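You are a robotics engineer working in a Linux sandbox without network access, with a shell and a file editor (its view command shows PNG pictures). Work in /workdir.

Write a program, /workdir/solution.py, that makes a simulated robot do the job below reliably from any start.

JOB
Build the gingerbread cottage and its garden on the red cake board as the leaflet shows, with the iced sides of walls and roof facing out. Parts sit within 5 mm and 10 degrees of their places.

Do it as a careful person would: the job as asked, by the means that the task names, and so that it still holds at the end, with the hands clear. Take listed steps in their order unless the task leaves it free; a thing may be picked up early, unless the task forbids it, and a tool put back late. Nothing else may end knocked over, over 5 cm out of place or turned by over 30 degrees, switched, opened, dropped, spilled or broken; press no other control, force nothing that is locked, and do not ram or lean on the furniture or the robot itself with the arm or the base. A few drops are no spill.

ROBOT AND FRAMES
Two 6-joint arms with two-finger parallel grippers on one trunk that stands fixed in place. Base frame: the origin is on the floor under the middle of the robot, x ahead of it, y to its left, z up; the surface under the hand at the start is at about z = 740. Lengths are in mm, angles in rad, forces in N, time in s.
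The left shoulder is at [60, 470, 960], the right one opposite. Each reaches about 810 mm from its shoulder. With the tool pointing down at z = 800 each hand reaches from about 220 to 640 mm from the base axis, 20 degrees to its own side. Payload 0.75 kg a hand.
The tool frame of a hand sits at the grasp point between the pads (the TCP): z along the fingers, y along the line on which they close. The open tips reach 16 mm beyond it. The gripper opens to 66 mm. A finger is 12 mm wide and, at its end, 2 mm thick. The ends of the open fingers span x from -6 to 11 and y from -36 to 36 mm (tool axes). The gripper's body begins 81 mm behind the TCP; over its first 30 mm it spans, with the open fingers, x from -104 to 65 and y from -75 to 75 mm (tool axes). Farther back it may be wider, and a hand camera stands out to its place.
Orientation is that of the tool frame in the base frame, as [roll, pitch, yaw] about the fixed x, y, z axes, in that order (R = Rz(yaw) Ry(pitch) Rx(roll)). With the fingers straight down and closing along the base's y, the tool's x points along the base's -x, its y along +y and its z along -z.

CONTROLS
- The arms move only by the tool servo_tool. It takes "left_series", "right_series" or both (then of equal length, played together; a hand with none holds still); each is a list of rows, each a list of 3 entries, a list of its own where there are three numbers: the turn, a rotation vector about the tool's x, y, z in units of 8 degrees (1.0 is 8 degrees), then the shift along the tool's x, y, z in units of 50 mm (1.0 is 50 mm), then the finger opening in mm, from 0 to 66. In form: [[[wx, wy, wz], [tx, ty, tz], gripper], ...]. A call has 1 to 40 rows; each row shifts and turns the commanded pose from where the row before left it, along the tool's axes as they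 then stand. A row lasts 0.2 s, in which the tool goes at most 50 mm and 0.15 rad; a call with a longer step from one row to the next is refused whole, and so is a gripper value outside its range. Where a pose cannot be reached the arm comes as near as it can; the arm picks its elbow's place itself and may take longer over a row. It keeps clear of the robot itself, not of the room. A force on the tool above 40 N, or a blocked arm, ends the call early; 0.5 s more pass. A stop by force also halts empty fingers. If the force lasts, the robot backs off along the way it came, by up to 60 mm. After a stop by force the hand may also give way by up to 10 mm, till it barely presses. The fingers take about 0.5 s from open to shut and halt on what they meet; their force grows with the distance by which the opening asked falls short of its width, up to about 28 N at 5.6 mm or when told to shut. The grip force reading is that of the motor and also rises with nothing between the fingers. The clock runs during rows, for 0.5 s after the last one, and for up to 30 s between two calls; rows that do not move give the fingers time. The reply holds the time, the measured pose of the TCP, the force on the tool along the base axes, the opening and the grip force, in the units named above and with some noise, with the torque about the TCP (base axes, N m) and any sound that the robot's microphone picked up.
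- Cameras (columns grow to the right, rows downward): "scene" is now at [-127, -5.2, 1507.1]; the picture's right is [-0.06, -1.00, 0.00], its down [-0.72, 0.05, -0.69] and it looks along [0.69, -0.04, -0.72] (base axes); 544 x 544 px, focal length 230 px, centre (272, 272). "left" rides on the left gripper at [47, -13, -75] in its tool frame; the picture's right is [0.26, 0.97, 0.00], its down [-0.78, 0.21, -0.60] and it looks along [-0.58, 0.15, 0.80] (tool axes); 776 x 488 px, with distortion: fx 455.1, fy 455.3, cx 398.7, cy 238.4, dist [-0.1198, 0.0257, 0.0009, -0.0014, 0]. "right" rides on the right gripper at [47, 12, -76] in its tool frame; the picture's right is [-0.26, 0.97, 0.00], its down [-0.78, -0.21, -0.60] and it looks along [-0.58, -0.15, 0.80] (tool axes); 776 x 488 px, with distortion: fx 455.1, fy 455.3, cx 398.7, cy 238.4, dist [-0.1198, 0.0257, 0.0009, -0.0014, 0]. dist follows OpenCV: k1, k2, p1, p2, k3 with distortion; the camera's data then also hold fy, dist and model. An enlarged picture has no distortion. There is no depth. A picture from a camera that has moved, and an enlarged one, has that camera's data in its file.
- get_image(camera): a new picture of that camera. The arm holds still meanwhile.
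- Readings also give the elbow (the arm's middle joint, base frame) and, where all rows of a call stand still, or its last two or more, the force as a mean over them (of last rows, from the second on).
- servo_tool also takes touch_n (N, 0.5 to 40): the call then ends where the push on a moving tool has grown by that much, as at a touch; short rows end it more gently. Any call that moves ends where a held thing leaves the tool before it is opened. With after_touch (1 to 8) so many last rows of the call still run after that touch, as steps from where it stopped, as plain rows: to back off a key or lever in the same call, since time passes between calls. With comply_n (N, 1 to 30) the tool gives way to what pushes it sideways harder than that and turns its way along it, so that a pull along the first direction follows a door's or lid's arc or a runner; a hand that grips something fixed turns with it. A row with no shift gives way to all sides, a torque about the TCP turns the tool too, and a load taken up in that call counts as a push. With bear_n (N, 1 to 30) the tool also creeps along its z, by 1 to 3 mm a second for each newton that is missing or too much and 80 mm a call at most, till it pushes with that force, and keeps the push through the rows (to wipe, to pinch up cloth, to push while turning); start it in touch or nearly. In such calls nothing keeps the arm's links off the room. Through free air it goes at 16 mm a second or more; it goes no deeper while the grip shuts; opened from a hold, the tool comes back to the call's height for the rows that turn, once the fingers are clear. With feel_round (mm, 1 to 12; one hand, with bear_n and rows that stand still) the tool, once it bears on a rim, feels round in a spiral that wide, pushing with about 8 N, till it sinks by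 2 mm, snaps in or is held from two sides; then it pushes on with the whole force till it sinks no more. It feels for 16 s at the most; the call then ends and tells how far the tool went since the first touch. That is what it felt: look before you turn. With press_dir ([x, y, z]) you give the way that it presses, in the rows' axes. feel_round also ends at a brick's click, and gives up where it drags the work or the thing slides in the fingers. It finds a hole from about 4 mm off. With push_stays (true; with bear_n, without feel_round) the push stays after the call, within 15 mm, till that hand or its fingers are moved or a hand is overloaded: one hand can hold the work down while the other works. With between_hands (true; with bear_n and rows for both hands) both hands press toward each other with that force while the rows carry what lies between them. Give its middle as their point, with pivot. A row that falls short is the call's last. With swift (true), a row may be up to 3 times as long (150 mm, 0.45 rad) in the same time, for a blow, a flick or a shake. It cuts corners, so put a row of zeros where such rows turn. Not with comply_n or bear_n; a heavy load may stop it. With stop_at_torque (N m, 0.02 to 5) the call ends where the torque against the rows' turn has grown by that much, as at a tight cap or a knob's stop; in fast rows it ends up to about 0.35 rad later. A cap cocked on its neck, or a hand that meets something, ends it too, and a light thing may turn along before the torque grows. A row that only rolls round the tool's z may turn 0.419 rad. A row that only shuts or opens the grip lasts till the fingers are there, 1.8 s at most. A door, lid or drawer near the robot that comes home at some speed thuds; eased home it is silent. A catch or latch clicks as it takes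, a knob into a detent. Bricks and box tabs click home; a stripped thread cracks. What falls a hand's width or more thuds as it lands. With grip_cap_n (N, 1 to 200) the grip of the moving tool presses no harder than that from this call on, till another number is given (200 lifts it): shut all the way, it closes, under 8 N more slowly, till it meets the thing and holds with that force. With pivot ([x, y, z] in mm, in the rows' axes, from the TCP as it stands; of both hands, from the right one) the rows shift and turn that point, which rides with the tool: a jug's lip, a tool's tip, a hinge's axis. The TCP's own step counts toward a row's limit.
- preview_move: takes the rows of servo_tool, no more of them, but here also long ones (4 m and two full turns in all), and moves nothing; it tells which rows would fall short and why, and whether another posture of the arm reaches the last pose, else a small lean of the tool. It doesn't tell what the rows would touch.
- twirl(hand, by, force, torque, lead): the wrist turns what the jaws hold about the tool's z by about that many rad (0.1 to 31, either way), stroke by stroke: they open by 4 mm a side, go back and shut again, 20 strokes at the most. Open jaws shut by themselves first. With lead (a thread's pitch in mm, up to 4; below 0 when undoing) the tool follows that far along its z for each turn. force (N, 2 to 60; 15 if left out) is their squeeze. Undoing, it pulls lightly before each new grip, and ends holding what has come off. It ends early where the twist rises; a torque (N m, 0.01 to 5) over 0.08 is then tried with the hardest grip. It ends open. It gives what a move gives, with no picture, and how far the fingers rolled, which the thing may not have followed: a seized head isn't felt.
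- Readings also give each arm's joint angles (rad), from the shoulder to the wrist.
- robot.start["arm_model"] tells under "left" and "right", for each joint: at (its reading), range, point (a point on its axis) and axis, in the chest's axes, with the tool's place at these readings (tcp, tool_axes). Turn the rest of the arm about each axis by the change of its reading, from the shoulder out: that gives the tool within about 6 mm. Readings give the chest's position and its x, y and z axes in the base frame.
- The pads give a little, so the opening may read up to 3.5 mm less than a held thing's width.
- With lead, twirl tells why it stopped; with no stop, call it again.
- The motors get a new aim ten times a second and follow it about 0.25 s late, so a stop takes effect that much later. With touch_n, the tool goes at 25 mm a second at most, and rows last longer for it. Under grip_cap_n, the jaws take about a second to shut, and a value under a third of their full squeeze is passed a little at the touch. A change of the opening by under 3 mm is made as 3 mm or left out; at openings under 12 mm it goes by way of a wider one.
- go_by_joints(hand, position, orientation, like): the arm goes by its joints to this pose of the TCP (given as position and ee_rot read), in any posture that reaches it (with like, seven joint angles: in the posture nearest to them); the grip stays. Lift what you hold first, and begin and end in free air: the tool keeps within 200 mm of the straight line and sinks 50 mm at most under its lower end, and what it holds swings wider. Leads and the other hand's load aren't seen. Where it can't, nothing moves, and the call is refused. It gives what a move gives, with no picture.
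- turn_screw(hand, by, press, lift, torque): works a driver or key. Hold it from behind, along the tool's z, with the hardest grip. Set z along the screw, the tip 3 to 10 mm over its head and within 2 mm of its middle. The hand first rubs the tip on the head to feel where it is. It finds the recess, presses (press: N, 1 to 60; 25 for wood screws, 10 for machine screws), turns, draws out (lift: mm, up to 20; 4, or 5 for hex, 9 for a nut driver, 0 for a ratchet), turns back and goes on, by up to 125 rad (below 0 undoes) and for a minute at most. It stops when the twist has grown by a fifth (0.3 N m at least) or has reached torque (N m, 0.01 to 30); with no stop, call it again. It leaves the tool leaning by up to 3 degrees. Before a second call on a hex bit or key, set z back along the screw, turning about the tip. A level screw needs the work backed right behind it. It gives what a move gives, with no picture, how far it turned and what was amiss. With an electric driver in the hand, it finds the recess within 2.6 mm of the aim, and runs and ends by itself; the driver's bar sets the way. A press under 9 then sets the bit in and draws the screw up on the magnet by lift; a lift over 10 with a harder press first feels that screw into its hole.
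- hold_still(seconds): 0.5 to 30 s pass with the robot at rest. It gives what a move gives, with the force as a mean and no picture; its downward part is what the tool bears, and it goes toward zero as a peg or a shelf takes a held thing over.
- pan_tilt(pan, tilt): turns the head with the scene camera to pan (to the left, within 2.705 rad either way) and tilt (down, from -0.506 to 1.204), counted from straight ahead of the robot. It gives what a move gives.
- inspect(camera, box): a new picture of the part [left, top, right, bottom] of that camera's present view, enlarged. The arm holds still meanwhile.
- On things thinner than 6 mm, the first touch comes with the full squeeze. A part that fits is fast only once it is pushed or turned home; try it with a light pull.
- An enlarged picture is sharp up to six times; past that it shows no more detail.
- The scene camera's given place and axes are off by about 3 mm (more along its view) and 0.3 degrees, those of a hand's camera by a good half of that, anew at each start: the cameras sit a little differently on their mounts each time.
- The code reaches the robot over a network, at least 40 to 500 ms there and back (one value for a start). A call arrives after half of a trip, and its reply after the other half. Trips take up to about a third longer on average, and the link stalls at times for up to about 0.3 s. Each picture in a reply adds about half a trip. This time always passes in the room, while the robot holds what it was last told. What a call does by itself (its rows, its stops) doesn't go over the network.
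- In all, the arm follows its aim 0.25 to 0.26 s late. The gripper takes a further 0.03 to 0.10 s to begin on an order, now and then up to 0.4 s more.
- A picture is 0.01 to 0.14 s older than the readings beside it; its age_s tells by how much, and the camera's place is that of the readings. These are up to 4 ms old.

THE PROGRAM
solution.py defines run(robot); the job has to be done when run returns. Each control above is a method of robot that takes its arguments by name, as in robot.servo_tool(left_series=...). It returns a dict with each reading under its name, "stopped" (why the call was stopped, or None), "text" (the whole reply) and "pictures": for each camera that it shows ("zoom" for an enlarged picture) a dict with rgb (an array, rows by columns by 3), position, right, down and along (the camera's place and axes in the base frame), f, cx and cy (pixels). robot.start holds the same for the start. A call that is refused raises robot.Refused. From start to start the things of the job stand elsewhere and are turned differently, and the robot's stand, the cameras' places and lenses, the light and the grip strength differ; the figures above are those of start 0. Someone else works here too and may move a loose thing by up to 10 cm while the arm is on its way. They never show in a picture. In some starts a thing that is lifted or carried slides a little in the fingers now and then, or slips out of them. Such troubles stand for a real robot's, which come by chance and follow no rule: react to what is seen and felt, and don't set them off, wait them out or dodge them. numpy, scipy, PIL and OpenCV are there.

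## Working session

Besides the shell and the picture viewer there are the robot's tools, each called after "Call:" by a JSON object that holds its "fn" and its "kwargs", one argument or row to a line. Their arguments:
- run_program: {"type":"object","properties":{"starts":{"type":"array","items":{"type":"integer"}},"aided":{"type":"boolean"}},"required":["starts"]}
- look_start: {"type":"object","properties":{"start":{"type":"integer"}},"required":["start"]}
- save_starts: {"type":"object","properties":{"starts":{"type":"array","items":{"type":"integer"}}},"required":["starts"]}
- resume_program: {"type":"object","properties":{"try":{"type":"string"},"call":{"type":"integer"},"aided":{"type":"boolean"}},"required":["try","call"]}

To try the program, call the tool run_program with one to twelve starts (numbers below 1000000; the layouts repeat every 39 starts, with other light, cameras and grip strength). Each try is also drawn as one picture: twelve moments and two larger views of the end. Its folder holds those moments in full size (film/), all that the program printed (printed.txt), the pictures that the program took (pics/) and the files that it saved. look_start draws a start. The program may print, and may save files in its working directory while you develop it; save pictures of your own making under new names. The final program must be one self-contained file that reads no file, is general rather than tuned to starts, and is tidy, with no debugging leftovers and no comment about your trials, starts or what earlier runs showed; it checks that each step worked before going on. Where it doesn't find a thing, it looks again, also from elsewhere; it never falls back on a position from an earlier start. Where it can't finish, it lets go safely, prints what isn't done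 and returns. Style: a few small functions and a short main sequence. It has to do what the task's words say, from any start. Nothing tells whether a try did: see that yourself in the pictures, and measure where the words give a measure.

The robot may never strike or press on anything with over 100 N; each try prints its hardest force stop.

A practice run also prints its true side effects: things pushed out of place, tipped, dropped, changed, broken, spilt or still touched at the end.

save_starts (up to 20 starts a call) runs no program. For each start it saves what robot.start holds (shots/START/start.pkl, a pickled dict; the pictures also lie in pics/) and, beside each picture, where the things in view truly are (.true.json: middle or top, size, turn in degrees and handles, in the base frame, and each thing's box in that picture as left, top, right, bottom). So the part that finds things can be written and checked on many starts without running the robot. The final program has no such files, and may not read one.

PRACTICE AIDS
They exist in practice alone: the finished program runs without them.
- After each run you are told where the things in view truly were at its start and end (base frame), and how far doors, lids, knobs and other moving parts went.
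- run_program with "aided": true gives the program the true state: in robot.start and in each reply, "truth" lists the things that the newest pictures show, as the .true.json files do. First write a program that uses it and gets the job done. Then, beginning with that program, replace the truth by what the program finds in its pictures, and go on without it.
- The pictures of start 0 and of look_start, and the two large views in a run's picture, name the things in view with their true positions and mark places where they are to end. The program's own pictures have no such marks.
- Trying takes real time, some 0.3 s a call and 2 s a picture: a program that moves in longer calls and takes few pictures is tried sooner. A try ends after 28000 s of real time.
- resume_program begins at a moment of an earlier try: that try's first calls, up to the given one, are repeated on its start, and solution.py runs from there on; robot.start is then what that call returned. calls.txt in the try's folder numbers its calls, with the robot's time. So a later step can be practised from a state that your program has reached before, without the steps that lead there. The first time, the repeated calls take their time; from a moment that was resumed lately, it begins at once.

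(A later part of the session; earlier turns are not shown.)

```bash
cd /workdir && cat src/d_hand.py src/e_plan.py
```

```text
# ---------------------------------------------------------------- hands

LOWEST = np.array([-2.9, -1.7, 0.52, -2.9, 0.25, -2.9])
HIGHEST = np.array([2.9, 1.18, 2.95, 2.9, 2.08, 2.9])
AT_EASE = np.array([0.3, 0.15, 0.45, 0.3, 0.45, 0.3])
SCATTER = np.array([1.6, 2.5, 3.5, 2, 2.5, 2.3]) / 1000
BIAS_SIGMA = np.array([0.5, 0.6, 0.6, 1.2, 1.2, 1.2])
PAD = np.array([3, 0, 12])
GRIP_FORCE, WIDE_OPEN = 18, 66


def pose_reading(reply, side):
    return pose(Rotation.from_euler('xyz', reply[side + '_ee_rot']).as_matrix(), reply[side + '_position'])


def joint_readings(reply, side):
    """An arm's joint angles, refined by the steadier reading of its tool's position."""
    joints = np.delete(reply[side + '_joint angles'], 2)
    here, *beside = tool_pose(side, joints + np.eye(7, 6, -1) / 1000)[:, :3, 3]
    return joints + np.linalg.pinv((beside - here).T) @ (reply[side + '_position'] - here) / 1000


class Hand(Body):
    """An arm's tool. Its true joint angles are the readings plus a bias that is found by sight."""

    def __init__(self, robot, side):
        super().__init__(side, palm_shape(side), sharp=False)
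        self.robot, self.side, self.other, self.load = robot, side, None, None
        self.bias, self.doubt = np.zeros(6), 3.0
        self.fingers = [Body('finger', shape, self, sharp=not root)
                        for sign in (1, -1) for root, shape in enumerate(finger_shapes(sign))]
        self.limbs = [Body('limb', Shape(box(-25, x, -25, 25, -20, 320, DARK), 12), sharp=False) for x in (80, 25)]
        self.pinch = Body('pinch', None, self, shift(*PAD))
        mount = inv(pose_reading(robot.start, side)) @ camera_pose(robot.start['pictures'][side])
        self.camera = Camera(robot, side, self, mount)
        self.read(robot.start)
        self.aim, self.lead, self.jaws = self.joints, np.zeros(6), WIDE_OPEN

    def read(self, reply):
        self.joints, self.opening = joint_readings(reply, self.side), reply[self.side + '_opening']
        self.show(self.angles, self.opening)

    @property
    def angles(self):
        return self.joints + self.bias

    def show(self, angles, opening):
        """Sets the model of the arm to these true angles and this opening."""
        self.limbs[0].local, self.limbs[1].local, self.local = links(self.side, angles)
        for finger, sign in zip(self.fingers, (1, 1, -1, -1)):
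            finger.local = shift(y=sign * opening / 2)

    def pieces(self):
        return [self] + self.fingers + self.limbs

    def twists(self):
        steps = inv(self.local) @ tool_pose(self.side, self.angles + np.eye(6) * np.radians(0.01))
        return 100 * np.hstack([steps[:, :3, 3], rotation_vector(steps)])

    def nudge(self, step):
        self.bias = self.bias + np.radians(step)
        self.show(self.angles, self.opening)

    @cached_property
    def feelers(self):
        """Points on the shut gripper, densest at its tips, and the side to which each opens."""
        finger = np.vstack([body.shape.cloud for body in self.fingers[:2]])
        finger = np.vstack([thinned(finger[finger[:, 2] > -12], 4), thinned(finger[finger[:, 2] <= -12], 10)])
        groups = [finger, finger * (1, -1, 1), thinned(self.shape.cloud, 18)]
        points, sides = np.vstack(groups), np.repeat([Y, -Y, 0 * Y], [len(group) for group in groups], 0)
        order = np.argsort(-points[:, 2])
        return points[order], sides[order]

    def hull(self, tools, openings, share=slice(None)):
        """The gripper's points at these tool poses, from the tips back, and the margin that each has to keep."""
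        points, sides = self.feelers[0][share], self.feelers[1][share]
        return apply(tools, points + np.multiply.outer(openings, sides) / 2), 0.08 * norm(points - PAD, axis=1)

    def strain(self, tools):
        """How hard each tool pose is on the joints; infinite where the arm can't take it."""
        joints = joints_for(self.side, tools) - self.bias
        slack = np.minimum(joints - LOWEST, HIGHEST - joints) / AT_EASE
        return np.where((slack > 0).all(-1), ((1 - slack).clip(0) ** 2).sum(-1), np.inf)

    def play(self, aims):
        """Commands these joint angles, one a row."""
        poses = tool_pose(self.side, np.array([self.aim, *aims]))
        steps = inv(poses[:-1]) @ poses[1:]
        rows = [[spin.tolist(), move.tolist(), float(self.jaws)]
                for spin, move in zip(rotation_vector(steps) / np.radians(8), steps[:, :3, 3] / 50)]
        self.aim = aims[-1]
        for first in range(0, len(rows), 40):
            reply = self.robot.servo_tool(**{self.side + '_series': rows[first:first + 40]}, grip_cap_n=GRIP_FORCE)
            self.read(reply)
            self.other.read(reply)
            if reply['stopped'] or 'out of reach' in reply['text']:
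                self.aim, self.lead = self.joints, np.zeros(6)
                raise Setback(reply['stopped'] or f'the {self.side} arm fell short')

    def follow(self, path, pace):
        """Goes along true joint angles at pace mm a row. Each joint's aim leads it by the play of its friction."""
        aims = [self.aim]
        for step in np.diff([self.angles, *path], axis=0):
            reach = norm((apply(tool_pose(self.side, aims[-1]), -HAND * Z) - SHOULDER[self.side])[:2])
            lead = np.array([4.2, max(0.026 * reach, 8), 5.8, 2, 1, 5]) / 1000
            lead = (self.lead * (step != 0) + 10 * step).clip(-lead, lead)
            aims.append(aims[-1] + step + lead - self.lead)
            self.lead = lead
        poses = tool_pose(self.side, np.array(aims))
        distances, degrees = gap(poses[:-1], poses[1:])
        progress = np.cumsum([0, *np.maximum(distances, 6 * degrees) / pace])
        self.doubt = max(self.doubt, min(self.doubt + progress[-1] * pace / 250, 1))
        count = int(progress[-1] + min(progress[-1], 3)) + 1
        speeds = np.minimum(np.minimum(np.arange(count) + 1, count - np.arange(count)), 3)
        rows = np.cumsum([*speeds, 0]) / speeds.sum() * progress[-1]
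        self.play(np.column_stack([np.interp(rows, progress, joint) for joint in np.transpose(aims)]))

    def steer(self, target, pace=10):
        """Goes straight to a true tool pose."""
        distance, degrees = gap(self.pose, target)
        path = joints_for(self.side, straight(self.pose, target, int(distance / 8 + degrees / 2) + 2))
        if np.isnan(path).any() or abs(np.diff(path, axis=0)).max() > 0.5:
            raise Setback(f'the {self.side} arm has no straight way')
        self.follow(path[1:], pace)

    def home_in(self, target, points=PAD[None], lax=0 * Z):
        """Brings these points of the tool exactly to a pose, less so along the lax direction.

        The last millimetres are made with as few joints as will do, since each adds its scatter.
        """
        if gap(self.pose, target)[0] > 6:
            self.steer(target)
        choices = np.array(list(itertools.product((0, 1), repeat=6)))
        for _ in range(4):
            tools = tool_pose(self.side, self.angles + np.eye(7, 6, -1) * SCATTER)
            offsets = (apply(tools, points) - apply(target, points)) @ (np.eye(3) - 0.7 * np.outer(lax, lax))
            error, *beside = np.hstack([offsets.reshape(7, -1) / len(points) ** 0.5, 30 * rotation_vector(inv(target) @ tools)])
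            rates = (beside - error) * choices[..., None]
            steps = -np.linalg.solve(rates @ rates.swapaxes(1, 2) + 0.003 * np.eye(6), (rates @ error)[..., None])
            left = ((error + (steps * rates).sum(1)) ** 2).sum(1) + (rates ** 2).sum((1, 2))
            if left.min() > left[0] - 0.25:
                break
            self.follow([self.angles + steps[left.argmin(), :, 0] * SCATTER], 12)

    def grip(self, opening):
        if opening != self.jaws:
            self.jaws = opening
            self.play([self.aim] * (2 if opening else 6))


# ---------------------------------------------------------------- parts and their grasps

Grasps = namedtuple('Grasps', 'tools widths flaws')
Hold = namedtuple('Hold', 'hand tool width')
Plan = namedtuple('Plan', 'cost hold meeting taker', defaults=(None, None, None))
GAPE, STANDOFF, LIFT, HOVER = 16, 55, 45, 30
DETOUR = 3


def pinches(shape, spots, closing, width, flaws=0.0, rolls=(0,)):
    """Tool poses in a part's frame that pinch it at these spots, from all sides."""
    leans = turn(closing, np.arange(0, 360, 15))[:, None] @ frame(-Z, np.cross(Z, closing)) @ turn(Z, rolls)
    leans = leans.reshape(-1, 4, 4) @ shift(*-PAD)
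    tools = np.concatenate([shift(*spot) @ leans for spot in spots])
    flaws = np.repeat(flaws + norm(np.array(spots) - shape.middle, axis=1) / 80, len(leans))
    x, y, z = abs(apply(inv(tools), thinned(shape.cloud, 4)) - PAD + 90 * Z).transpose(2, 0, 1)
    between = (x < 38 - z / 3) & (z < 96)
    fits = np.where(between, (z > 62) & (y < width / 2 + 1.2), z > 26).all(1)
    return Grasps(tools[fits], np.full(fits.sum(), width), flaws[fits])


def joined(*grasps):
    return Grasps(*map(np.concatenate, zip(*grasps)))


def cookie_grasps(shape):
    spots, inset = insets([loop[:, ::2] for loop in shape.faces[0][0]], 1)
    rings = [thinned(spots[abs(inset - depth) < 0.6], 3 + shape.radius / 5) for depth in (5, 9, 14)]
    return joined(*[pinches(shape, np.insert(ring, 1, 0, 1), Y, 6, flaw, rolls=(0, 180))
                    for ring, flaw in zip(rings, (0.7, 0.2, 0)) if len(ring)])


def chimney_grasps(shape):
    spots = np.array([(0, 0, 24), (0, 0, 28), (6, 0, 25), (-6, 0, 25)])
    return joined(pinches(shape, spots, Y, 25), pinches(shape, spots[:, [1, 0, 2]], X, 31))


def lollipop_grasps(shape):
    ball = [pinches(shape, [52.5 * Z], unit(Y + slant * Z), 21, abs(slant)) for slant in (0, 0.4, -0.4)]
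    return joined(*ball, pinches(shape, [28 * Z], Y, 5, 0.3))


def gumdrop_grasps(shape):
    return pinches(shape, [9 * Z, 11.5 * Z, 14 * Z], Y, 17.5, np.array([0, 0.1, 0.4]))


def handles(places, width):
    """Pinches from above on what stands at these places of a plate."""
    leans = (turn(X, [-10, 0, 10])[:, None] @ turn(Y, [-20, -10, 0, 10, 20])).reshape(-1, 1, 4, 4) @ turn(Z, [0, 180])
    leans = shift(z=5) @ leans.reshape(-1, 4, 4) @ frame(-Z, X) @ shift(*-PAD)
    tools = np.concatenate([place @ leans for place in places])
    return Grasps(tools, np.full(len(tools), width), 10 * (1 + tools[:, 2, 2]))


class Site(Body):
    """Where a part can be put, with the length and direction of the way in and the parts that bear it there."""

    def __init__(self, plate, local, stroke, way_out=Z, bearers=()):
        super().__init__('site', None, plate, local)
        self.stroke, self.way_out, self.bearers = stroke, way_out, bearers

    def seat(self, height=0):
        """The part's pose at this height over its seat, which moves along with the bearers."""
        offsets = [body.centre - apply(body.site.pose, body.shape.middle) for body in self.bearers]
        return shift(*np.mean(offsets or [0 * Z], 0)) @ self.pose @ shift(*height * self.way_out)


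class Part(Body):
    """A part with its site, holders where it can change hands, and the turns that leave it alike."""

    def __init__(self, name, shape, grasps, site, stopovers=(), alike=1, leeway=(1.5, 1.5, 1, 2, 2, 2)):
        super().__init__(name, shape)
        self.grasps, self.site, self.stopovers, self.leeway = grasps, site, stopovers, leeway
        self.turns, self.is_round = turn(Z, np.arange(alike) * 360 / alike), alike > 2


# ---------------------------------------------------------------- planning

class Obstacles:
    def __init__(self, bodies):
        points = np.concatenate([apply(body.pose, body.shape.cloud) for body in bodies])
        self.tree = cKDTree(points, 32, balanced_tree=False)

    def room(self, points, margins, most=12):
        """The least room, up to the most that matters, that sets of points have beyond their margins."""
        distances = self.tree.query(points, eps=0.1, distance_upper_bound=most + np.max(margins))[0]
        return (np.minimum(distances, points[..., 2] - TABLE) - margins).min(-1).clip(max=most)


def crowding(room, least):
    return np.where(room > least, 1.5 * (1 - room / 12) ** 2, np.inf)


def access(hand, poses, grasps, way_out, obstacles, least=2.5):
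    """For each pose of a part and each grasp, the cost of getting the fingers there and of taking the way out."""
    tools = poses[:, None] @ grasps.tools
    costs = np.max([hand.strain(t) for t in (tools, tools @ shift(z=-STANDOFF), shift(*way_out) @ tools)], 0)
    rooms, widths = np.full((2,) + costs.shape, 12.0), np.broadcast_to(grasps.widths, costs.shape)
    stations = [(0, shift(*2 * unit(way_out)) @ tools, 0), (0, tools, GAPE),
                (1, tools @ shift(z=-25), GAPE), (1, shift(*22 * unit(way_out)) @ tools, 0)]
    for share in (slice(0, 24), slice(24, None, 9), slice(25, None, 2)):
        for k, station, gape in stations:
            live = np.isfinite(costs) & (rooms.min(0) > least)
            if live.any():
                room = obstacles.room(*hand.hull(station[live], widths[live] + gape, share))
                rooms[k, live] = np.minimum(rooms[k, live], room)
    return costs + crowding(rooms, least).mean(0) + grasps.flaws


def favoured(costs, count):
    """Draws indices, those with low costs most often."""
    odds = np.exp((costs.min() - costs) / 0.5)
    return RANDOM.choice(len(costs), count, p=odds / odds.sum())


def cheapest(plans):
    return min(plans, key=lambda plan: plan.cost)


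class Planner:
    """Finds the holds by which a part gets to a site: one hold, or several with hand-overs between."""

    def __init__(self, part, site, hands, obstacles, meeting):
        self.part, self.site, self.hands, self.obstacles, self.meeting = part, site, hands, obstacles, meeting

    def seating(self, hand, grasps, least=2.5):
        seat = self.site.seat()
        way_out = (self.site.seat(self.site.stroke + HOVER) - seat)[:3, 3]
        return access(hand, seat @ self.part.turns, grasps, way_out, self.obstacles, least)

    @cached_property
    def endings(self):
        return {hand: self.seating(hand, self.part.grasps).min(0) for hand in self.hands}

    def from_rest(self, where, way_out):
        options, grasps = [], self.part.grasps
        for hand in self.hands:
            costs = access(hand, where @ self.part.turns, grasps, way_out, self.obstacles)
            starts = Grasps(self.part.turns[costs.argmin(0)] @ grasps.tools, grasps.widths, costs.min(0))
            options.append((hand, starts, starts.flaws + self.endings[hand]))
        return self.best(options)

    def from_hold(self, hold):
        """A plan from the present hold. Where it has no hand-over, its tool is turned to suit the seat."""
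        start = Grasps(hold.tool[None], np.array([hold.width]), np.zeros(1))
        costs = self.seating(hold.hand, start, least=0.5)
        return self.best([(hold.hand, start._replace(tools=self.part.turns[costs.argmin()] @ start.tools), costs.min(0))])

    def best(self, options):
        plans = [Plan(direct.min(), Hold(hand, starts.tools[direct.argmin()], starts.widths[direct.argmin()]))
                 for hand, starts, direct in options]
        for count, (hand, starts, _) in itertools.product((1, 2), options):
            if cheapest(plans).cost > DETOUR * count + starts.flaws.min() + 1:
                plans.append(self.relay(hand, starts, count))
        return cheapest(plans)

    def relay(self, hand, starts, count, tries=2500):
        """The best of many random chains of holds with this many hand-overs."""
        grasps, hands, best = self.part.grasps, [hand, hand.other, hand][:count + 1], Plan(np.inf)
        prices = [starts.flaws] + [grasps.flaws] * (count - 1) + [self.endings[hands[-1]]]
        if not all(np.isfinite(price).any() for price in prices):
            return best
        picks = [favoured(price, tries) for price in prices]
        tools = [starts.tools[picks[0]]] + [RANDOM.choice(self.part.turns, tries) @ grasps.tools[k] for k in picks[1:]]
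        widths = [starts.widths[picks[0]]] + [grasps.widths[k] for k in picks[1:]]
        meetings, strains = zip(*[self.meet(hands[k], inv(tools[k]) @ tools[k + 1]) for k in range(count)])
        costs = DETOUR * count + sum(strains) + sum(price[k] for price, k in zip(prices, picks))
        for n in np.argsort(costs)[:700]:
            if costs[n] + 0.3 >= best.cost:
                break
            holds = [Hold(hands[k], tools[k][n], widths[k][n]) for k in range(count + 1)]
            cost = costs[n] + sum(self.closeness(meetings[k][n], *holds[k:k + 2]) for k in range(count))
            best = cheapest([best, Plan(cost, holds[0], meetings[0][n], holds[1])])
        return best

    def meet(self, giver, offsets):
        """For each offset from the giving to the taking tool, the giver's easiest pose and the strain there."""
        pool = pose(Rotation.random(3000, RANDOM).as_matrix(), self.meeting)
        own = giver.strain(pool) + (pool[:, 2, 2] + 0.4).clip(0)
        choices = favoured(own, (len(offsets), 30))
        takers = pool[choices] @ offsets[:, None]
        strain = np.maximum(giver.other.strain(takers), giver.other.strain(takers @ shift(z=-STANDOFF)))
        strain += own[choices] + (takers[..., 2, 2] + 0.4).clip(0) + 3 * (offsets[:, None, 2, 2] - 0.2).clip(0)
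        return pool[choices[np.arange(len(offsets)), strain.argmin(1)]], strain.min(1)

    def closeness(self, meeting, giver, taker):
        """The cost of two grippers' nearness to each other and to other things at a hand-over."""
        given, margins = giver.hand.hull(meeting, giver.width + GAPE / 2)
        taken, _ = taker.hand.hull(meeting @ inv(giver.tool) @ taker.tool, taker.width + GAPE / 2)
        room = (cKDTree(given).query(taken, distance_upper_bound=30)[0] - margins).min().clip(max=12)
        if room > 4 and self.obstacles.room(np.stack([given, taken]), margins + 15).min() > 0:
            return crowding(room, 4)
        return np.inf


def sweep(corners):
    """Closely spaced joint angles along a path through these corners."""
    levers = np.array([600, 600, 450, 250, 250, 150])
    return np.concatenate([np.linspace(a, b, int(norm((b - a) * levers) / 15) + 2)[1:]
                           for a, b in zip(corners, corners[1:])])


def route(hand, goal, obstacles):
    """A path to these true joint angles that keeps the gripper, the forearm and the load clear."""
    points, margins = hand.hull(np.eye(4), hand.opening)
    if hand.load:
        load = apply(inv(hand.pose) @ hand.load.pose, thinned(hand.load.shape.cloud, 7))
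        points, margins = np.vstack([points, load]), np.append(margins, np.full(len(load), 2))
    bone = np.outer(np.linspace(0, FOREARM, 9), Z)
    margins = np.append(margins, np.full(len(bone), 30))

    def room(angles):
        _, fore, tool = links(hand.side, angles)
        return obstacles.room(np.vstack([apply(tool, points), apply(fore, bone)]), margins, 26)

    start, at_start, at_goal = hand.angles, room(hand.angles), room(goal)
    for attempt in range(400):
        lifts = RANDOM.uniform(0, min(0.05 * attempt, 0.7), (2, 1)) * np.eye(6)[1]
        vias = np.array([start, goal]) - lifts + RANDOM.normal(size=(2, 6)) * (attempt > 12) * RANDOM.uniform(0, 0.3)
        path = sweep([start, *vias.clip(np.minimum(LOWEST, goal), np.maximum(HIGHEST, goal)), goal])
        steps = np.arange(len(path))
        need = np.minimum(at_start - 4 + 2 * steps, at_goal - 4 + 2 * steps[::-1]).clip(max=25 - attempt / 30)
        if all(room(path[k]) >= need[k] for k in RANDOM.permutation(steps)):
            return path
    raise Setback(f'no free way for the {hand.side} arm')
```

```bash
cd /workdir && cat src/f_bench.py src/g_skills.py; cat dev/params.json
```

```text
# ---------------------------------------------------------------- the table and what is on it

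ON_TABLE = np.array([1, 1, 0.01, 0.01, 0.01, 0.35])
RESTING = np.array([1.5, 1.5, 1, 2, 2, 2])
SIGHT = 105


def plates(table):
    """The cake board, the rack and the tray, each with the rings or the holder by which it can be drawn."""
    board, rack, tray = board_shape(), rack_shape(), tray_shape()
    return [Part(name, shape, grasps, Site(table, np.eye(4), 0), leeway=2 * ON_TABLE) for name, shape, grasps in (
        ('board', board, handles([RING_PLACES[2] @ shift(y=-30)], 42)),
        ('rack', rack, handles(RACK_SLOTS[:2], 18)),
        ('tray', tray, handles([TRAY_RINGS[1] @ shift(y=25)], 33)))]


def kit(board, rack, tray):
    """The parts in the leaflet's order. The cookies start in their holders; the sweets have to be found."""
    def batch(name, shape, grasps, sites, plate=None, holders=(), **more):
        grasps = grasps(shape)
        parts = [Part(name, shape, grasps, site, **more) for site in sites]
        for part, holder in zip(parts, holders):
            part.parent, part.local = plate, holder
        return parts

    def sites(places, stroke, plate=board, **more):
        return [Site(plate, place, stroke, **more) for place in places]

    sides, ends = HOUSE @ turn(Z, [180, 0]), HOUSE @ turn(Z, [-90, 90]) @ shift(y=-45)
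    slopes = sides @ shift(z=PEAK) @ turn(X, SLOPE - 90) @ shift(y=-3, z=-91.7)
    slots, cones, rings = sites(FENCE_PLACES, 11.5), sites(TRAY_CONES, 16.3, tray), sites(TRAY_RINGS, 4, tray)
    walls = batch('side wall', wall_shape(), cookie_grasps, sites(sides @ shift(y=-45), 9), rack, RACK_SLOTS[:2])
    front, back = sites(ends, 66, bearers=walls)
    gables = (batch('door gable', gable_shape(True), cookie_grasps, [front], rack, RACK_SLOTS[4:])
              + batch('window gable', gable_shape(False), cookie_grasps, [back], rack, RACK_SLOTS[5:]))
    door = batch('door', door_shape(), cookie_grasps, sites([DOOR_PLACE], 11.5), rack, [RACK_DOOR],
                 stopovers=slots, alike=2)
    roofs = batch('roof panel', roof_shape(), cookie_grasps, sites(slopes, 10, way_out=-Y, bearers=gables),
                  rack, RACK_SLOTS[2:])
    ridge = sites([HOUSE @ shift(z=PEAK - 4.8) @ ACROSS], 12, bearers=roofs)
    return (walls + gables + door + roofs
            + batch('chimney', chimney_shape(), chimney_grasps, ridge, rack, [RACK_CHIMNEY], alike=2)
            + batch('tree', tree_shape(), cookie_grasps, sites(TREE_PLACES, 12), tray, TRAY_TREES[::-1],
                    stopovers=slots, alike=2)
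            + batch('lollipop', lollipop_shape(), lollipop_grasps, sites(LOLLIPOP_PLACES, 16.3), stopovers=cones, alike=18)
            + batch('fence', fence_shape(), cookie_grasps, slots, tray, TRAY_FENCES[::-1], stopovers=slots, alike=2)
            + batch('purple gumdrop', gumdrop_shape(PURPLE), gumdrop_grasps, sites(RING_PLACES[:2], 5.5),
                    stopovers=rings, alike=18)
            + batch('yellow gumdrop', gumdrop_shape(YELLOW), gumdrop_grasps, sites(RING_PLACES[2:], 5.5),
                    stopovers=rings, alike=18))


class Bench:
    """The robot and its model of the table."""

    def __init__(self, robot):
        self.hands = left, right = Hand(robot, 'left'), Hand(robot, 'right')
        left.other, right.other = right, left
        self.eye = Camera(robot, 'scene', None, camera_pose(robot.start['pictures']['scene']))
        self.table = Body('table')
        self.board, self.rack, self.tray = self.plates = plates(self.table)
        self.fixtures = [Body('trunk', Shape(box(60, 180, -600, 600, 825, 835, DARK), 12), sharp=False),
                         Body('leaflet', leaflet_shape(), sharp=False)]
        self.parts = kit(*self.plates)

    def bodies(self, *left_out):
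        """All that has been found, but for these bodies."""
        arms = [piece for hand in self.hands if hand not in left_out for piece in hand.pieces()]
        things = [thing for thing in self.plates + self.parts if thing.parent and self.holder(thing) not in left_out]
        return arms + [thing for thing in things if thing not in left_out] + self.fixtures

    def holder(self, part):
        return next((hand for hand in self.hands if hand.load is part), None)

    def is_free(self, site):
        return all(norm((part.centre - site.pose[:3, 3])[:2]) > 25 for part in self.parts if part.parent)

    def plan(self, part, site):
        """The best way to get a part to a site, or else to a stopover on the way there."""
        hand, obstacles = self.holder(part), Obstacles(self.bodies(part, *self.hands))

        def planner(site):
            return Planner(part, site, self.hands, obstacles, (self.board.centre[0] - 90, 0, 950))

        def leg(planner):
            if hand:
                return planner.from_hold(Hold(hand, inv(part.pose) @ hand.pose, hand.width))
            return planner.from_rest(part.pose, self.way_out(part))

        last = planner(site)
        plan = leg(last)
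        options = [(plan.cost, plan, site)]
        for stop in filter(self.is_free, part.stopovers):
            if min(cost for cost, *_ in options) > 2 * DETOUR + 1:
                plan = leg(planner(stop))
                options.append((plan.cost + DETOUR + last.from_rest(stop.pose, LIFT * Z).cost, plan, stop))
        cost, plan, site = min(options, key=lambda option: option[0])
        if not np.isfinite(cost):
            raise Setback(f'no way to bring the {part.name} to its place')
        return plan, site

    def way_out(self, part):
        """The straight move that frees a part from where it is."""
        site = part.site
        if norm((part.pose - site.pose)[:3, 3]) < site.stroke + 5:
            return (site.seat(site.stroke + HOVER) - site.seat())[:3, 3]
        return LIFT * Z

    def travel(self, hand, tool):
        goal = joints_for(hand.side, tool)
        if np.isnan(goal).any():
            raise Setback(f'too far for the {hand.side} arm')
        if abs(goal - hand.angles).max() > 0.06:
            hand.follow(route(hand, goal, Obstacles(self.bodies(hand))), pace=38)

    def park(self, *hands):
        for hand in hands:
            self.travel(hand, frame(-Z, -X, SHOULDER[hand.side] + (240, 0, 50)))

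    def find_plate(self, plate):
        view = self.eye.snap(plate.centre, 200)
        if careful_fit([view], self.bodies(), {plate: 10 * ON_TABLE}, plate).support(plate) < DOUBTFUL:
            raise Setback(f'the {plate.name} is not to be seen')
        return view

    def survey(self):
        """Finds the board by its colour and the two plates beside it, and lines up the head's camera."""
        self.park(*self.hands)
        view = self.eye.snap((480, 0, TABLE), 450)
        spots = view.at_height(patches(colour_map(view, self.fixtures[:1], RED))[0], TABLE + PLATE)
        middle = (spots.min(0) + spots.max(0)) / 2
        for plate, side in zip(self.plates, (0, 1, -1)):
            plate.put(shift(*middle + side * 287 * Y - abs(side) * 10 * X), self.table)
        self.fixtures[1].local = shift(*middle)
        views = [self.find_plate(plate) for plate in self.plates]
        Fit(views, self.bodies(), {self.eye: (3, 3, 5, 0.3, 0.3, 0.3)} | dict.fromkeys(self.plates, 3 * ON_TABLE), rough=())
        for plate in self.plates:
            plate.site.local = plate.local

    def calibrate(self, hand):
        """Finds an arm's bias and how its camera sits."""
        self.travel(hand, frame(-Z, -X, SHOULDER[hand.side] * (0, 0.4, 1) + (self.board.centre[0] - 150) * X))
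        views = [self.eye.snap(hand.fingers[0].centre, SIGHT), hand.camera.snap(hand.pose[:3, 3], SIGHT)]
        for doubt in (3, 1):
            careful_fit(views, self.bodies(), {hand: doubt * BIAS_SIGMA, hand.camera: (1.5, 1.5, 1.5, 0.05, 0.05, 0.05)},
                        hand.fingers[0])
        self.park(hand)

    def snaps(self, body, hands):
        radius = max(body.shape.radius, SIGHT)
        return [camera.snap(body.centre, radius) for camera in [self.eye] + [hand.camera for hand in hands]]

    def look(self, part, hands):
        """Fits the hands, the part and what lies round it to new pictures."""
        holder, wobble = self.holder(part), 3 if part.is_round else 1
        free = {hand: hand.doubt * BIAS_SIGMA for hand in hands}
        free |= {holder.pinch: (2, 0.3, 2, wobble, 3, wobble)} if holder else {part: part.leeway}
        near = {body: 0.3 * RESTING for body in part.site.bearers if norm(body.centre - part.centre) < 150}
        near |= {plate: 0.5 * ON_TABLE for plate in self.plates if 0 < norm(plate.centre - part.centre) < 190}
        fit = careful_fit(self.snaps(part, hands), self.bodies(), free, part, near)
        for hand in hands:
            hand.doubt = 0.3
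        return fit

    def viewpoint(self, hand, part, clear_of=()):
        """The pose of a free hand in which its camera adds most to what the head sees of a part."""
        centre, obstacles = part.centre, Obstacles([*self.bodies(hand), *clear_of])
        ways = RANDOM.normal(size=(6000, 3))
        ways[:, 2] = abs(ways[:, 2]) + 0.4
        eyes = centre + unit(ways) * RANDOM.uniform(240, 420, (6000, 1))
        tools = frame(centre - eyes, RANDOM.normal(size=eyes.shape), eyes) @ inv(hand.camera.local)
        strains = hand.strain(tools)
        tools = tools[np.argsort(strains + RANDOM.random(6000))[:min(np.isfinite(strains).sum(), 80)]]
        points, margins = hand.hull(tools, np.full(len(tools), WIDE_OPEN))
        tools = tools[obstacles.room(points[:, ::4], margins[::4], 45) >= 45][:20]
        free, blurs = {part: np.full(6, 3.0), hand: BIAS_SIGMA}, []
        for tool in tools:
            hand.show(joints_for(hand.side, tool), WIDE_OPEN)
            views = [camera.foresee(centre, SIGHT) for camera in (self.eye, hand.camera)]
            rates = np.concatenate([Outline(view, self.bodies(), 4).rates(free) for view in views])
            blurs.append(np.diag(inv(rates.T @ rates + np.eye(12)))[:6].sum())
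        hand.show(hand.angles, hand.opening)
        return tools[np.argmin(blurs)] if blurs else None

    def watch(self, part, foreseen=None):
        """Brings a free hand's camera to bear on a part, as it will be with its holder in the foreseen pose.

        Gives the hands that see it.
        """
        holder, clear_of = self.holder(part), []
        hand = holder.other if holder else min(self.hands, key=lambda hand: norm(SHOULDER[hand.side] - part.centre))
        if foreseen is not None:
            clear_of = [Body(piece.name, piece.shape, None, piece.pose) for piece in holder.pieces()]
            holder.show(joints_for(holder.side, foreseen), holder.opening)
        tool = self.viewpoint(hand, part, clear_of)
        hand.other.show(hand.other.angles, hand.other.opening)
        if tool is not None:
            if not holder:
                self.park(hand.other)
            hand.grip(WIDE_OPEN)
            self.travel(hand, tool)
        return [hand] * (tool is not None) + [holder] * bool(holder)

    def views_of_table(self):
        """Pictures of the whole table, from the head first and then from the hands."""
        self.park(*self.hands)
        yield self.eye.snap(self.board.site.pose[:3, 3], 450)
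        for plate in self.plates:
            for hand in self.watch(plate):
                self.look(plate, [hand])
                yield hand.camera.snap(plate.centre, 300)

    def sightings(self, part, view):
        """Spots on the table where a view shows a part's colour that the model doesn't account for."""
        found = patches(colour_map(view, self.bodies(part), part.shape.colour))
        spots = [view.at_height(patch.mean(0), TABLE + 20) for patch in found]
        return [spot for spot in spots if (abs(spot - self.board.site.pose[:3, 3] + 25 * X) < (215, 550, 50)).all()][:3]

    def lies_on(self, plate, points):
        return (abs(apply(inv(plate.pose), points)[..., :2]) < plate.shape.edges.max((0, 1))[:2] - 3).all(-1)

    def recognise(self, part, views, spot, former):
        """Gives a part the pose near a spot that suits the views best, and tells its support."""
        heart, pivot = shift(*part.shape.heart), Body('pivot')
        corners = thinned(part.shape.cloud, part.shape.radius / 4) - part.shape.heart

        def sunk(poses):
            points = apply(poses, corners)
            floor = TABLE + PLATE * np.any([self.lies_on(plate, points) for plate in self.plates], 0)
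            return ((floor - points[..., 2]).max(-1) - 1.5).clip(0) / 10

        found, starts, fits = guesses(views, self.bodies(part), part.shape, spot, sunk), [former @ heart], []
        for guess in [frame(Z, found[0, :3, 0], found[0, :3, 3]), *found]:
            distances, degrees = gap(guess @ part.turns[:, None], np.array(starts))
            if len(starts) < 30 and ((distances > 8) | (degrees > 22)).all():
                starts.append(guess)
        part.parent, part.local = pivot, inv(heart)
        for pivot.local in starts:
            fit = Fit(views, self.bodies(), {pivot: (2, 2, 2, 10, 10, 10)})
            fits.append((fit.evidence(part) * (1 - sunk(pivot.local)).clip(0) * (1 + 0.15 * (pivot.local[2, 2] > 0.98)), fit))
        best = max(fits, key=lambda pair: pair[0])[1]
        restore(best.state)
        return best.support(part)

    def identify(self, part, spot):
        """Looks at a spot from two sides, and tells whether the part is there."""
        holder, former = self.holder(part), part.pose
        if norm(part.centre - spot) > 30:
            part.put(shift(*spot - part.shape.middle), self.table)
        hands = self.watch(part)
        views = self.snaps(part, hands)
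        if hands:
            careful_fit(views, self.bodies(part), {hand: hand.doubt * BIAS_SIGMA for hand in hands}, hands[0].fingers[0])
        if self.recognise(part, views, spot, former) < 0.45:
            part.put(former, holder and holder.pinch)
            return False
        bases = [plate for plate in self.plates if self.lies_on(plate, apply(part.pose, part.shape.heart))]
        part.put(part.pose, holder.pinch if holder else (bases + [self.table])[0])
        return True

    def find(self, part):
        """Makes sure of where a part is: where it was thought to be, or else anywhere on the table."""
        holder = self.holder(part)
        if part.parent and (self.look(part, [holder] * bool(holder)).support(part) > DOUBTFUL
                            or self.identify(part, part.centre)):
            return
        if holder or not any(self.identify(part, spot) for view in self.views_of_table() for spot in self.sightings(part, view)):
            raise Setback(f'the {part.name} is not to be found')


# ---------------------------------------------------------------- skills

def nearest(poses, to):
    return poses[gap(poses, to)[1].argmin()]


def foot(part, site):
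    """The points of a part that go into a site first."""
    heights = part.shape.cloud @ site.way_out
    return thinned(part.shape.cloud[heights < heights.min() + 5], 6)


def misfit(part, site):
    """How high each point of a part's foot is over its seat, and how far the foot is off its way in."""
    points = foot(part, site)
    offsets = apply(inv(site.seat()) @ part.pose, points) - points
    heights = offsets @ site.way_out
    return heights, norm(offsets - np.outer(heights, site.way_out), axis=1).max()


def see(bench, part, hands):
    if bench.look(part, hands).support(part) < DOUBTFUL:
        raise Setback(f'the {part.name} is not where it was thought to be')


def take(bench, part, hold, onlookers=()):
    """Brings open fingers round a part by sight and shuts them."""
    hand = hold.hand
    hand.grip(hold.width + GAPE)
    bench.travel(hand, part.pose @ hold.tool @ shift(z=-STANDOFF))
    for back in (22, 0, 0, 0):
        see(bench, part, [hand, *onlookers])
        distance, degrees = gap(hand.pose @ shift(*PAD), part.pose @ hold.tool @ shift(*PAD))
        if distance < 2 and degrees < 4:
            break
        hand.home_in(part.pose @ hold.tool @ shift(z=-back))
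    hand.grip(0)
    if not hold.width - 4 < hand.opening < hold.width + 3:
        hand.grip(hold.width + GAPE)
        raise Setback(f'the fingers missed the {part.name}')
    hand.load, hand.width, hand.pinch.local = part, hold.width, shift(*PAD)
    part.put(hand.pose @ inv(hold.tool), hand.pinch)


def let_go(hand):
    """Opens the fingers and draws them away."""
    hand.load = None
    hand.grip(hand.width + GAPE)
    hand.steer(hand.pose @ shift(z=-STANDOFF))


def pick_up(bench, part, hold):
    way_out = bench.way_out(part)
    take(bench, part, hold)
    hold.hand.steer(shift(*way_out) @ hold.hand.pose)


def hand_over(bench, part, meeting, hold):
    giver = hold.hand.other
    bench.travel(giver, meeting)
    see(bench, part, [giver])
    take(bench, part, hold, [giver])
    let_go(giver)


def ease_in(bench, part, hand, site):
    """Lines a part up over a site and lowers it in steps, with a look and a correction at each."""
    def tool_at(height):
        return site.seat(height) @ inv(part.pose) @ hand.pose

    def look():
        see(bench, part, hands)
        return misfit(part, site)

    bench.travel(hand, tool_at(site.stroke + HOVER))
    hands = bench.watch(hand.other, part) + [hand]
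    heights, aside = look()
    for above in (12, 6, 5, 5, 5, 5):
        points = apply(inv(hand.pose) @ part.pose, foot(part, site))
        hand.home_in(tool_at(site.stroke + above), points, site.pose[:3, :3] @ site.way_out)
        heights, aside = look()
        if aside < 1.3 and heights.mean() < site.stroke + 8:
            break
    stalls = 0
    while heights.mean() > 2 or heights.max() > 4.5:
        height, before = max(heights.mean() - 22, -1), heights.mean()
        hand.steer(tool_at(height), pace=5)
        heights, aside = look()
        stalls += heights.mean() > max(height + 4, before - 2)
        if stalls > 1 or aside > 4:
            hand.steer(tool_at(site.stroke + HOVER))
            raise Setback(f'the {part.name} has caught on its way in')
    part.put(part.pose, site.parent)
    let_go(hand)
    look()


def is_seated(bench, part, site):
    middle = shift(*part.shape.middle)
    distance, degrees = gap(nearest(site.pose @ part.turns, part.pose) @ middle, part.pose @ middle)
    return not bench.holder(part) and distance < 3.5 and (degrees < 8 or len(part.turns) > 2)


def advance(bench, part, site):
    """Takes a part one stage nearer to a site."""
    holder = bench.holder(part)
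    see(bench, part, [holder] if holder else [])
    plan, site = bench.plan(part, site)
    bench.park(plan.hold.hand.other)
    if not holder:
        return pick_up(bench, part, plan.hold)
    part.put(holder.pose @ inv(plan.hold.tool), holder.pinch)
    return hand_over(bench, part, plan.meeting, plan.taker) if plan.taker else ease_in(bench, part, holder, site)


def install(bench, part, site):
    for _ in range(12):
        try:
            advance(bench, part, site)
        except Setback as setback:
            print(f'Trying again: {setback}.')
        if is_seated(bench, part, site):
            return True
    return False


def run(robot):
    bench = Bench(robot)
    bench.survey()
    for hand in bench.hands:
        bench.calibrate(hand)
    for part in bench.parts:
        if part.parent and not install(bench, part, part.site):
            print(f'Not done: the {part.name}.')
            break
    for hand in bench.hands:
        bench.park(hand)
{"bar_w": 5.4, "bar_b": 2.05, "eave": 55.52, "house": 45.84, "doorx": -23.52, "doory": -18.97, "tx0": 85.96, "ty": 107.96, "tx1": 15.76, "ly": 95.21, "lx": -46.33, "fy": 97.09, "fx": -102.68, "rx0": -61.58, "rx1": -103.62, "ry": 30.07, "slots_y": -18.94, "ttx": 69.62, "tcy": 49.95, "tcy2": -30.2, "tcx": -0.23, "trx": -124.6, "try": 24.93, "try0": 0.21, "fi6": 4.73, "fi7": 19.07, "fz1": -51.16, "fx1": -26.93, "fx2": 26.91, "fi4": 4.63, "fi5": 22.13, "fz2": -43.43, "fx3": -24.71, "fx4": 28.19, "fz3": -32.39, "fx5": -21.08, "fx6": 20.01, "fi2": 4.23, "fi3": 19.53, "fz4": 16.8, "fx7": -1.9, "fx8": 7.83, "fi0": 0, "fi1": 1.6, "rail_l": 73.23, "play": 1.07, "rail_h": 8.9, "bar_d": 2.51, "stop_l": 12.74, "stop_s": 131.48, "stop_h": 8.97, "bl": 248.9, "bw": 279.42, "door_h": 11.23, "lap": 5.84, "trw": 8.97, "tree_h": 11.96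, "fence_h": 11.33, "c0": 9.61, "c1": 7.89, "c2": 3.45, "c_h": 16.28, "r0": 13.93, "r1": 12.88, "r2": 9.77, "r3": 10.0, "r_h": 5.35, "hw": 6.1, "hb": 2.07, "h0": 12.33, "h1": 20.02, "h2": 12.85, "rox": 0.63, "rl": 318.8, "rw": 227.3, "h3": 12.82, "h4": 5.24, "toy0": -0.33, "tl": 297.99, "tw": 229.13, "h5": 12.54, "h6": 12.44, "tc0": 7.97, "tc1": 6.7, "tc_h": 16.32, "tr_0": 12.94, "tr_1": 9.49, "tr_h": 4.19, "wslot": 31.97, "slot_w": 3.66, "wwx": 18.87, "wwz": 34.62, "wwh": 10.97, "ice_w": 1.12, "ice_h": 0.62, "notchx": 7.85, "notchz": 86.07, "holew": 4.54, "hole0": 37.93, "hole1": 57.44, "scz": 14.12, "scd": 16.2, "scr": 7.98, "tab0": 51.39, "tab1": 35.95, "tabh": 10.1, "dw3": 43.73, "dw1": 8.51, "dw2": 39.82, "dw0": 29.81, "gslot": 33.92, "rwz": 78.72, "rwr": 11.03, "archr": 16.99, "archz": 31.29, "gwz": 34.52, "gwh": 14.06, "do0": 30.25, "do1": 8.76, "do2": 37.92, "doz": 28.17, "dor": 6.2, "chx": 15.1, "chy": 12.32, "chz": 11.06, "chtop": 33.92, "tox": 3.43, "toy": 6.0, "toz": -1.13, "tr0": 16.56, "tr1": 10.48, "tr2": 36.79, "tr3": 17.64, "tr4": 5.69, "tr5": 54.83, "tr6": 10.57, "ga0": 21.78, "ga1": 40.98, "ga3": 6.17, "ga2": 58.44, "fe0": 27.95, "fe1": 21.78, "fe2": 14.42, "fe3": 31.91, "ballz": 52.5, "ballr": 10.4, "stick": 2.5, "gd0": 8.87, "gd1": 8.82, "gd2": 8.62, "gd3": 6.74, "gd4": 3.0, "bar_r": 1.5, "roy": 3.57, "gx5": -19.67, "gx6": 18.58, "gy2": 5.31, "gy3": 22.82, "gz0": 17.15, "gx7": -1.02, "gx8": 8.82, "gy0": -0.13, "gy1": 1.73, "ra": 15.06, "rb": 27.88, "rc": -51.66, "rd": 27.54, "re": -45.2, "rf": 24.69, "rg": -40.66, "rh": 19.86, "ri": -33.97, "rj": 26.07, "rk": 6.78}
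```

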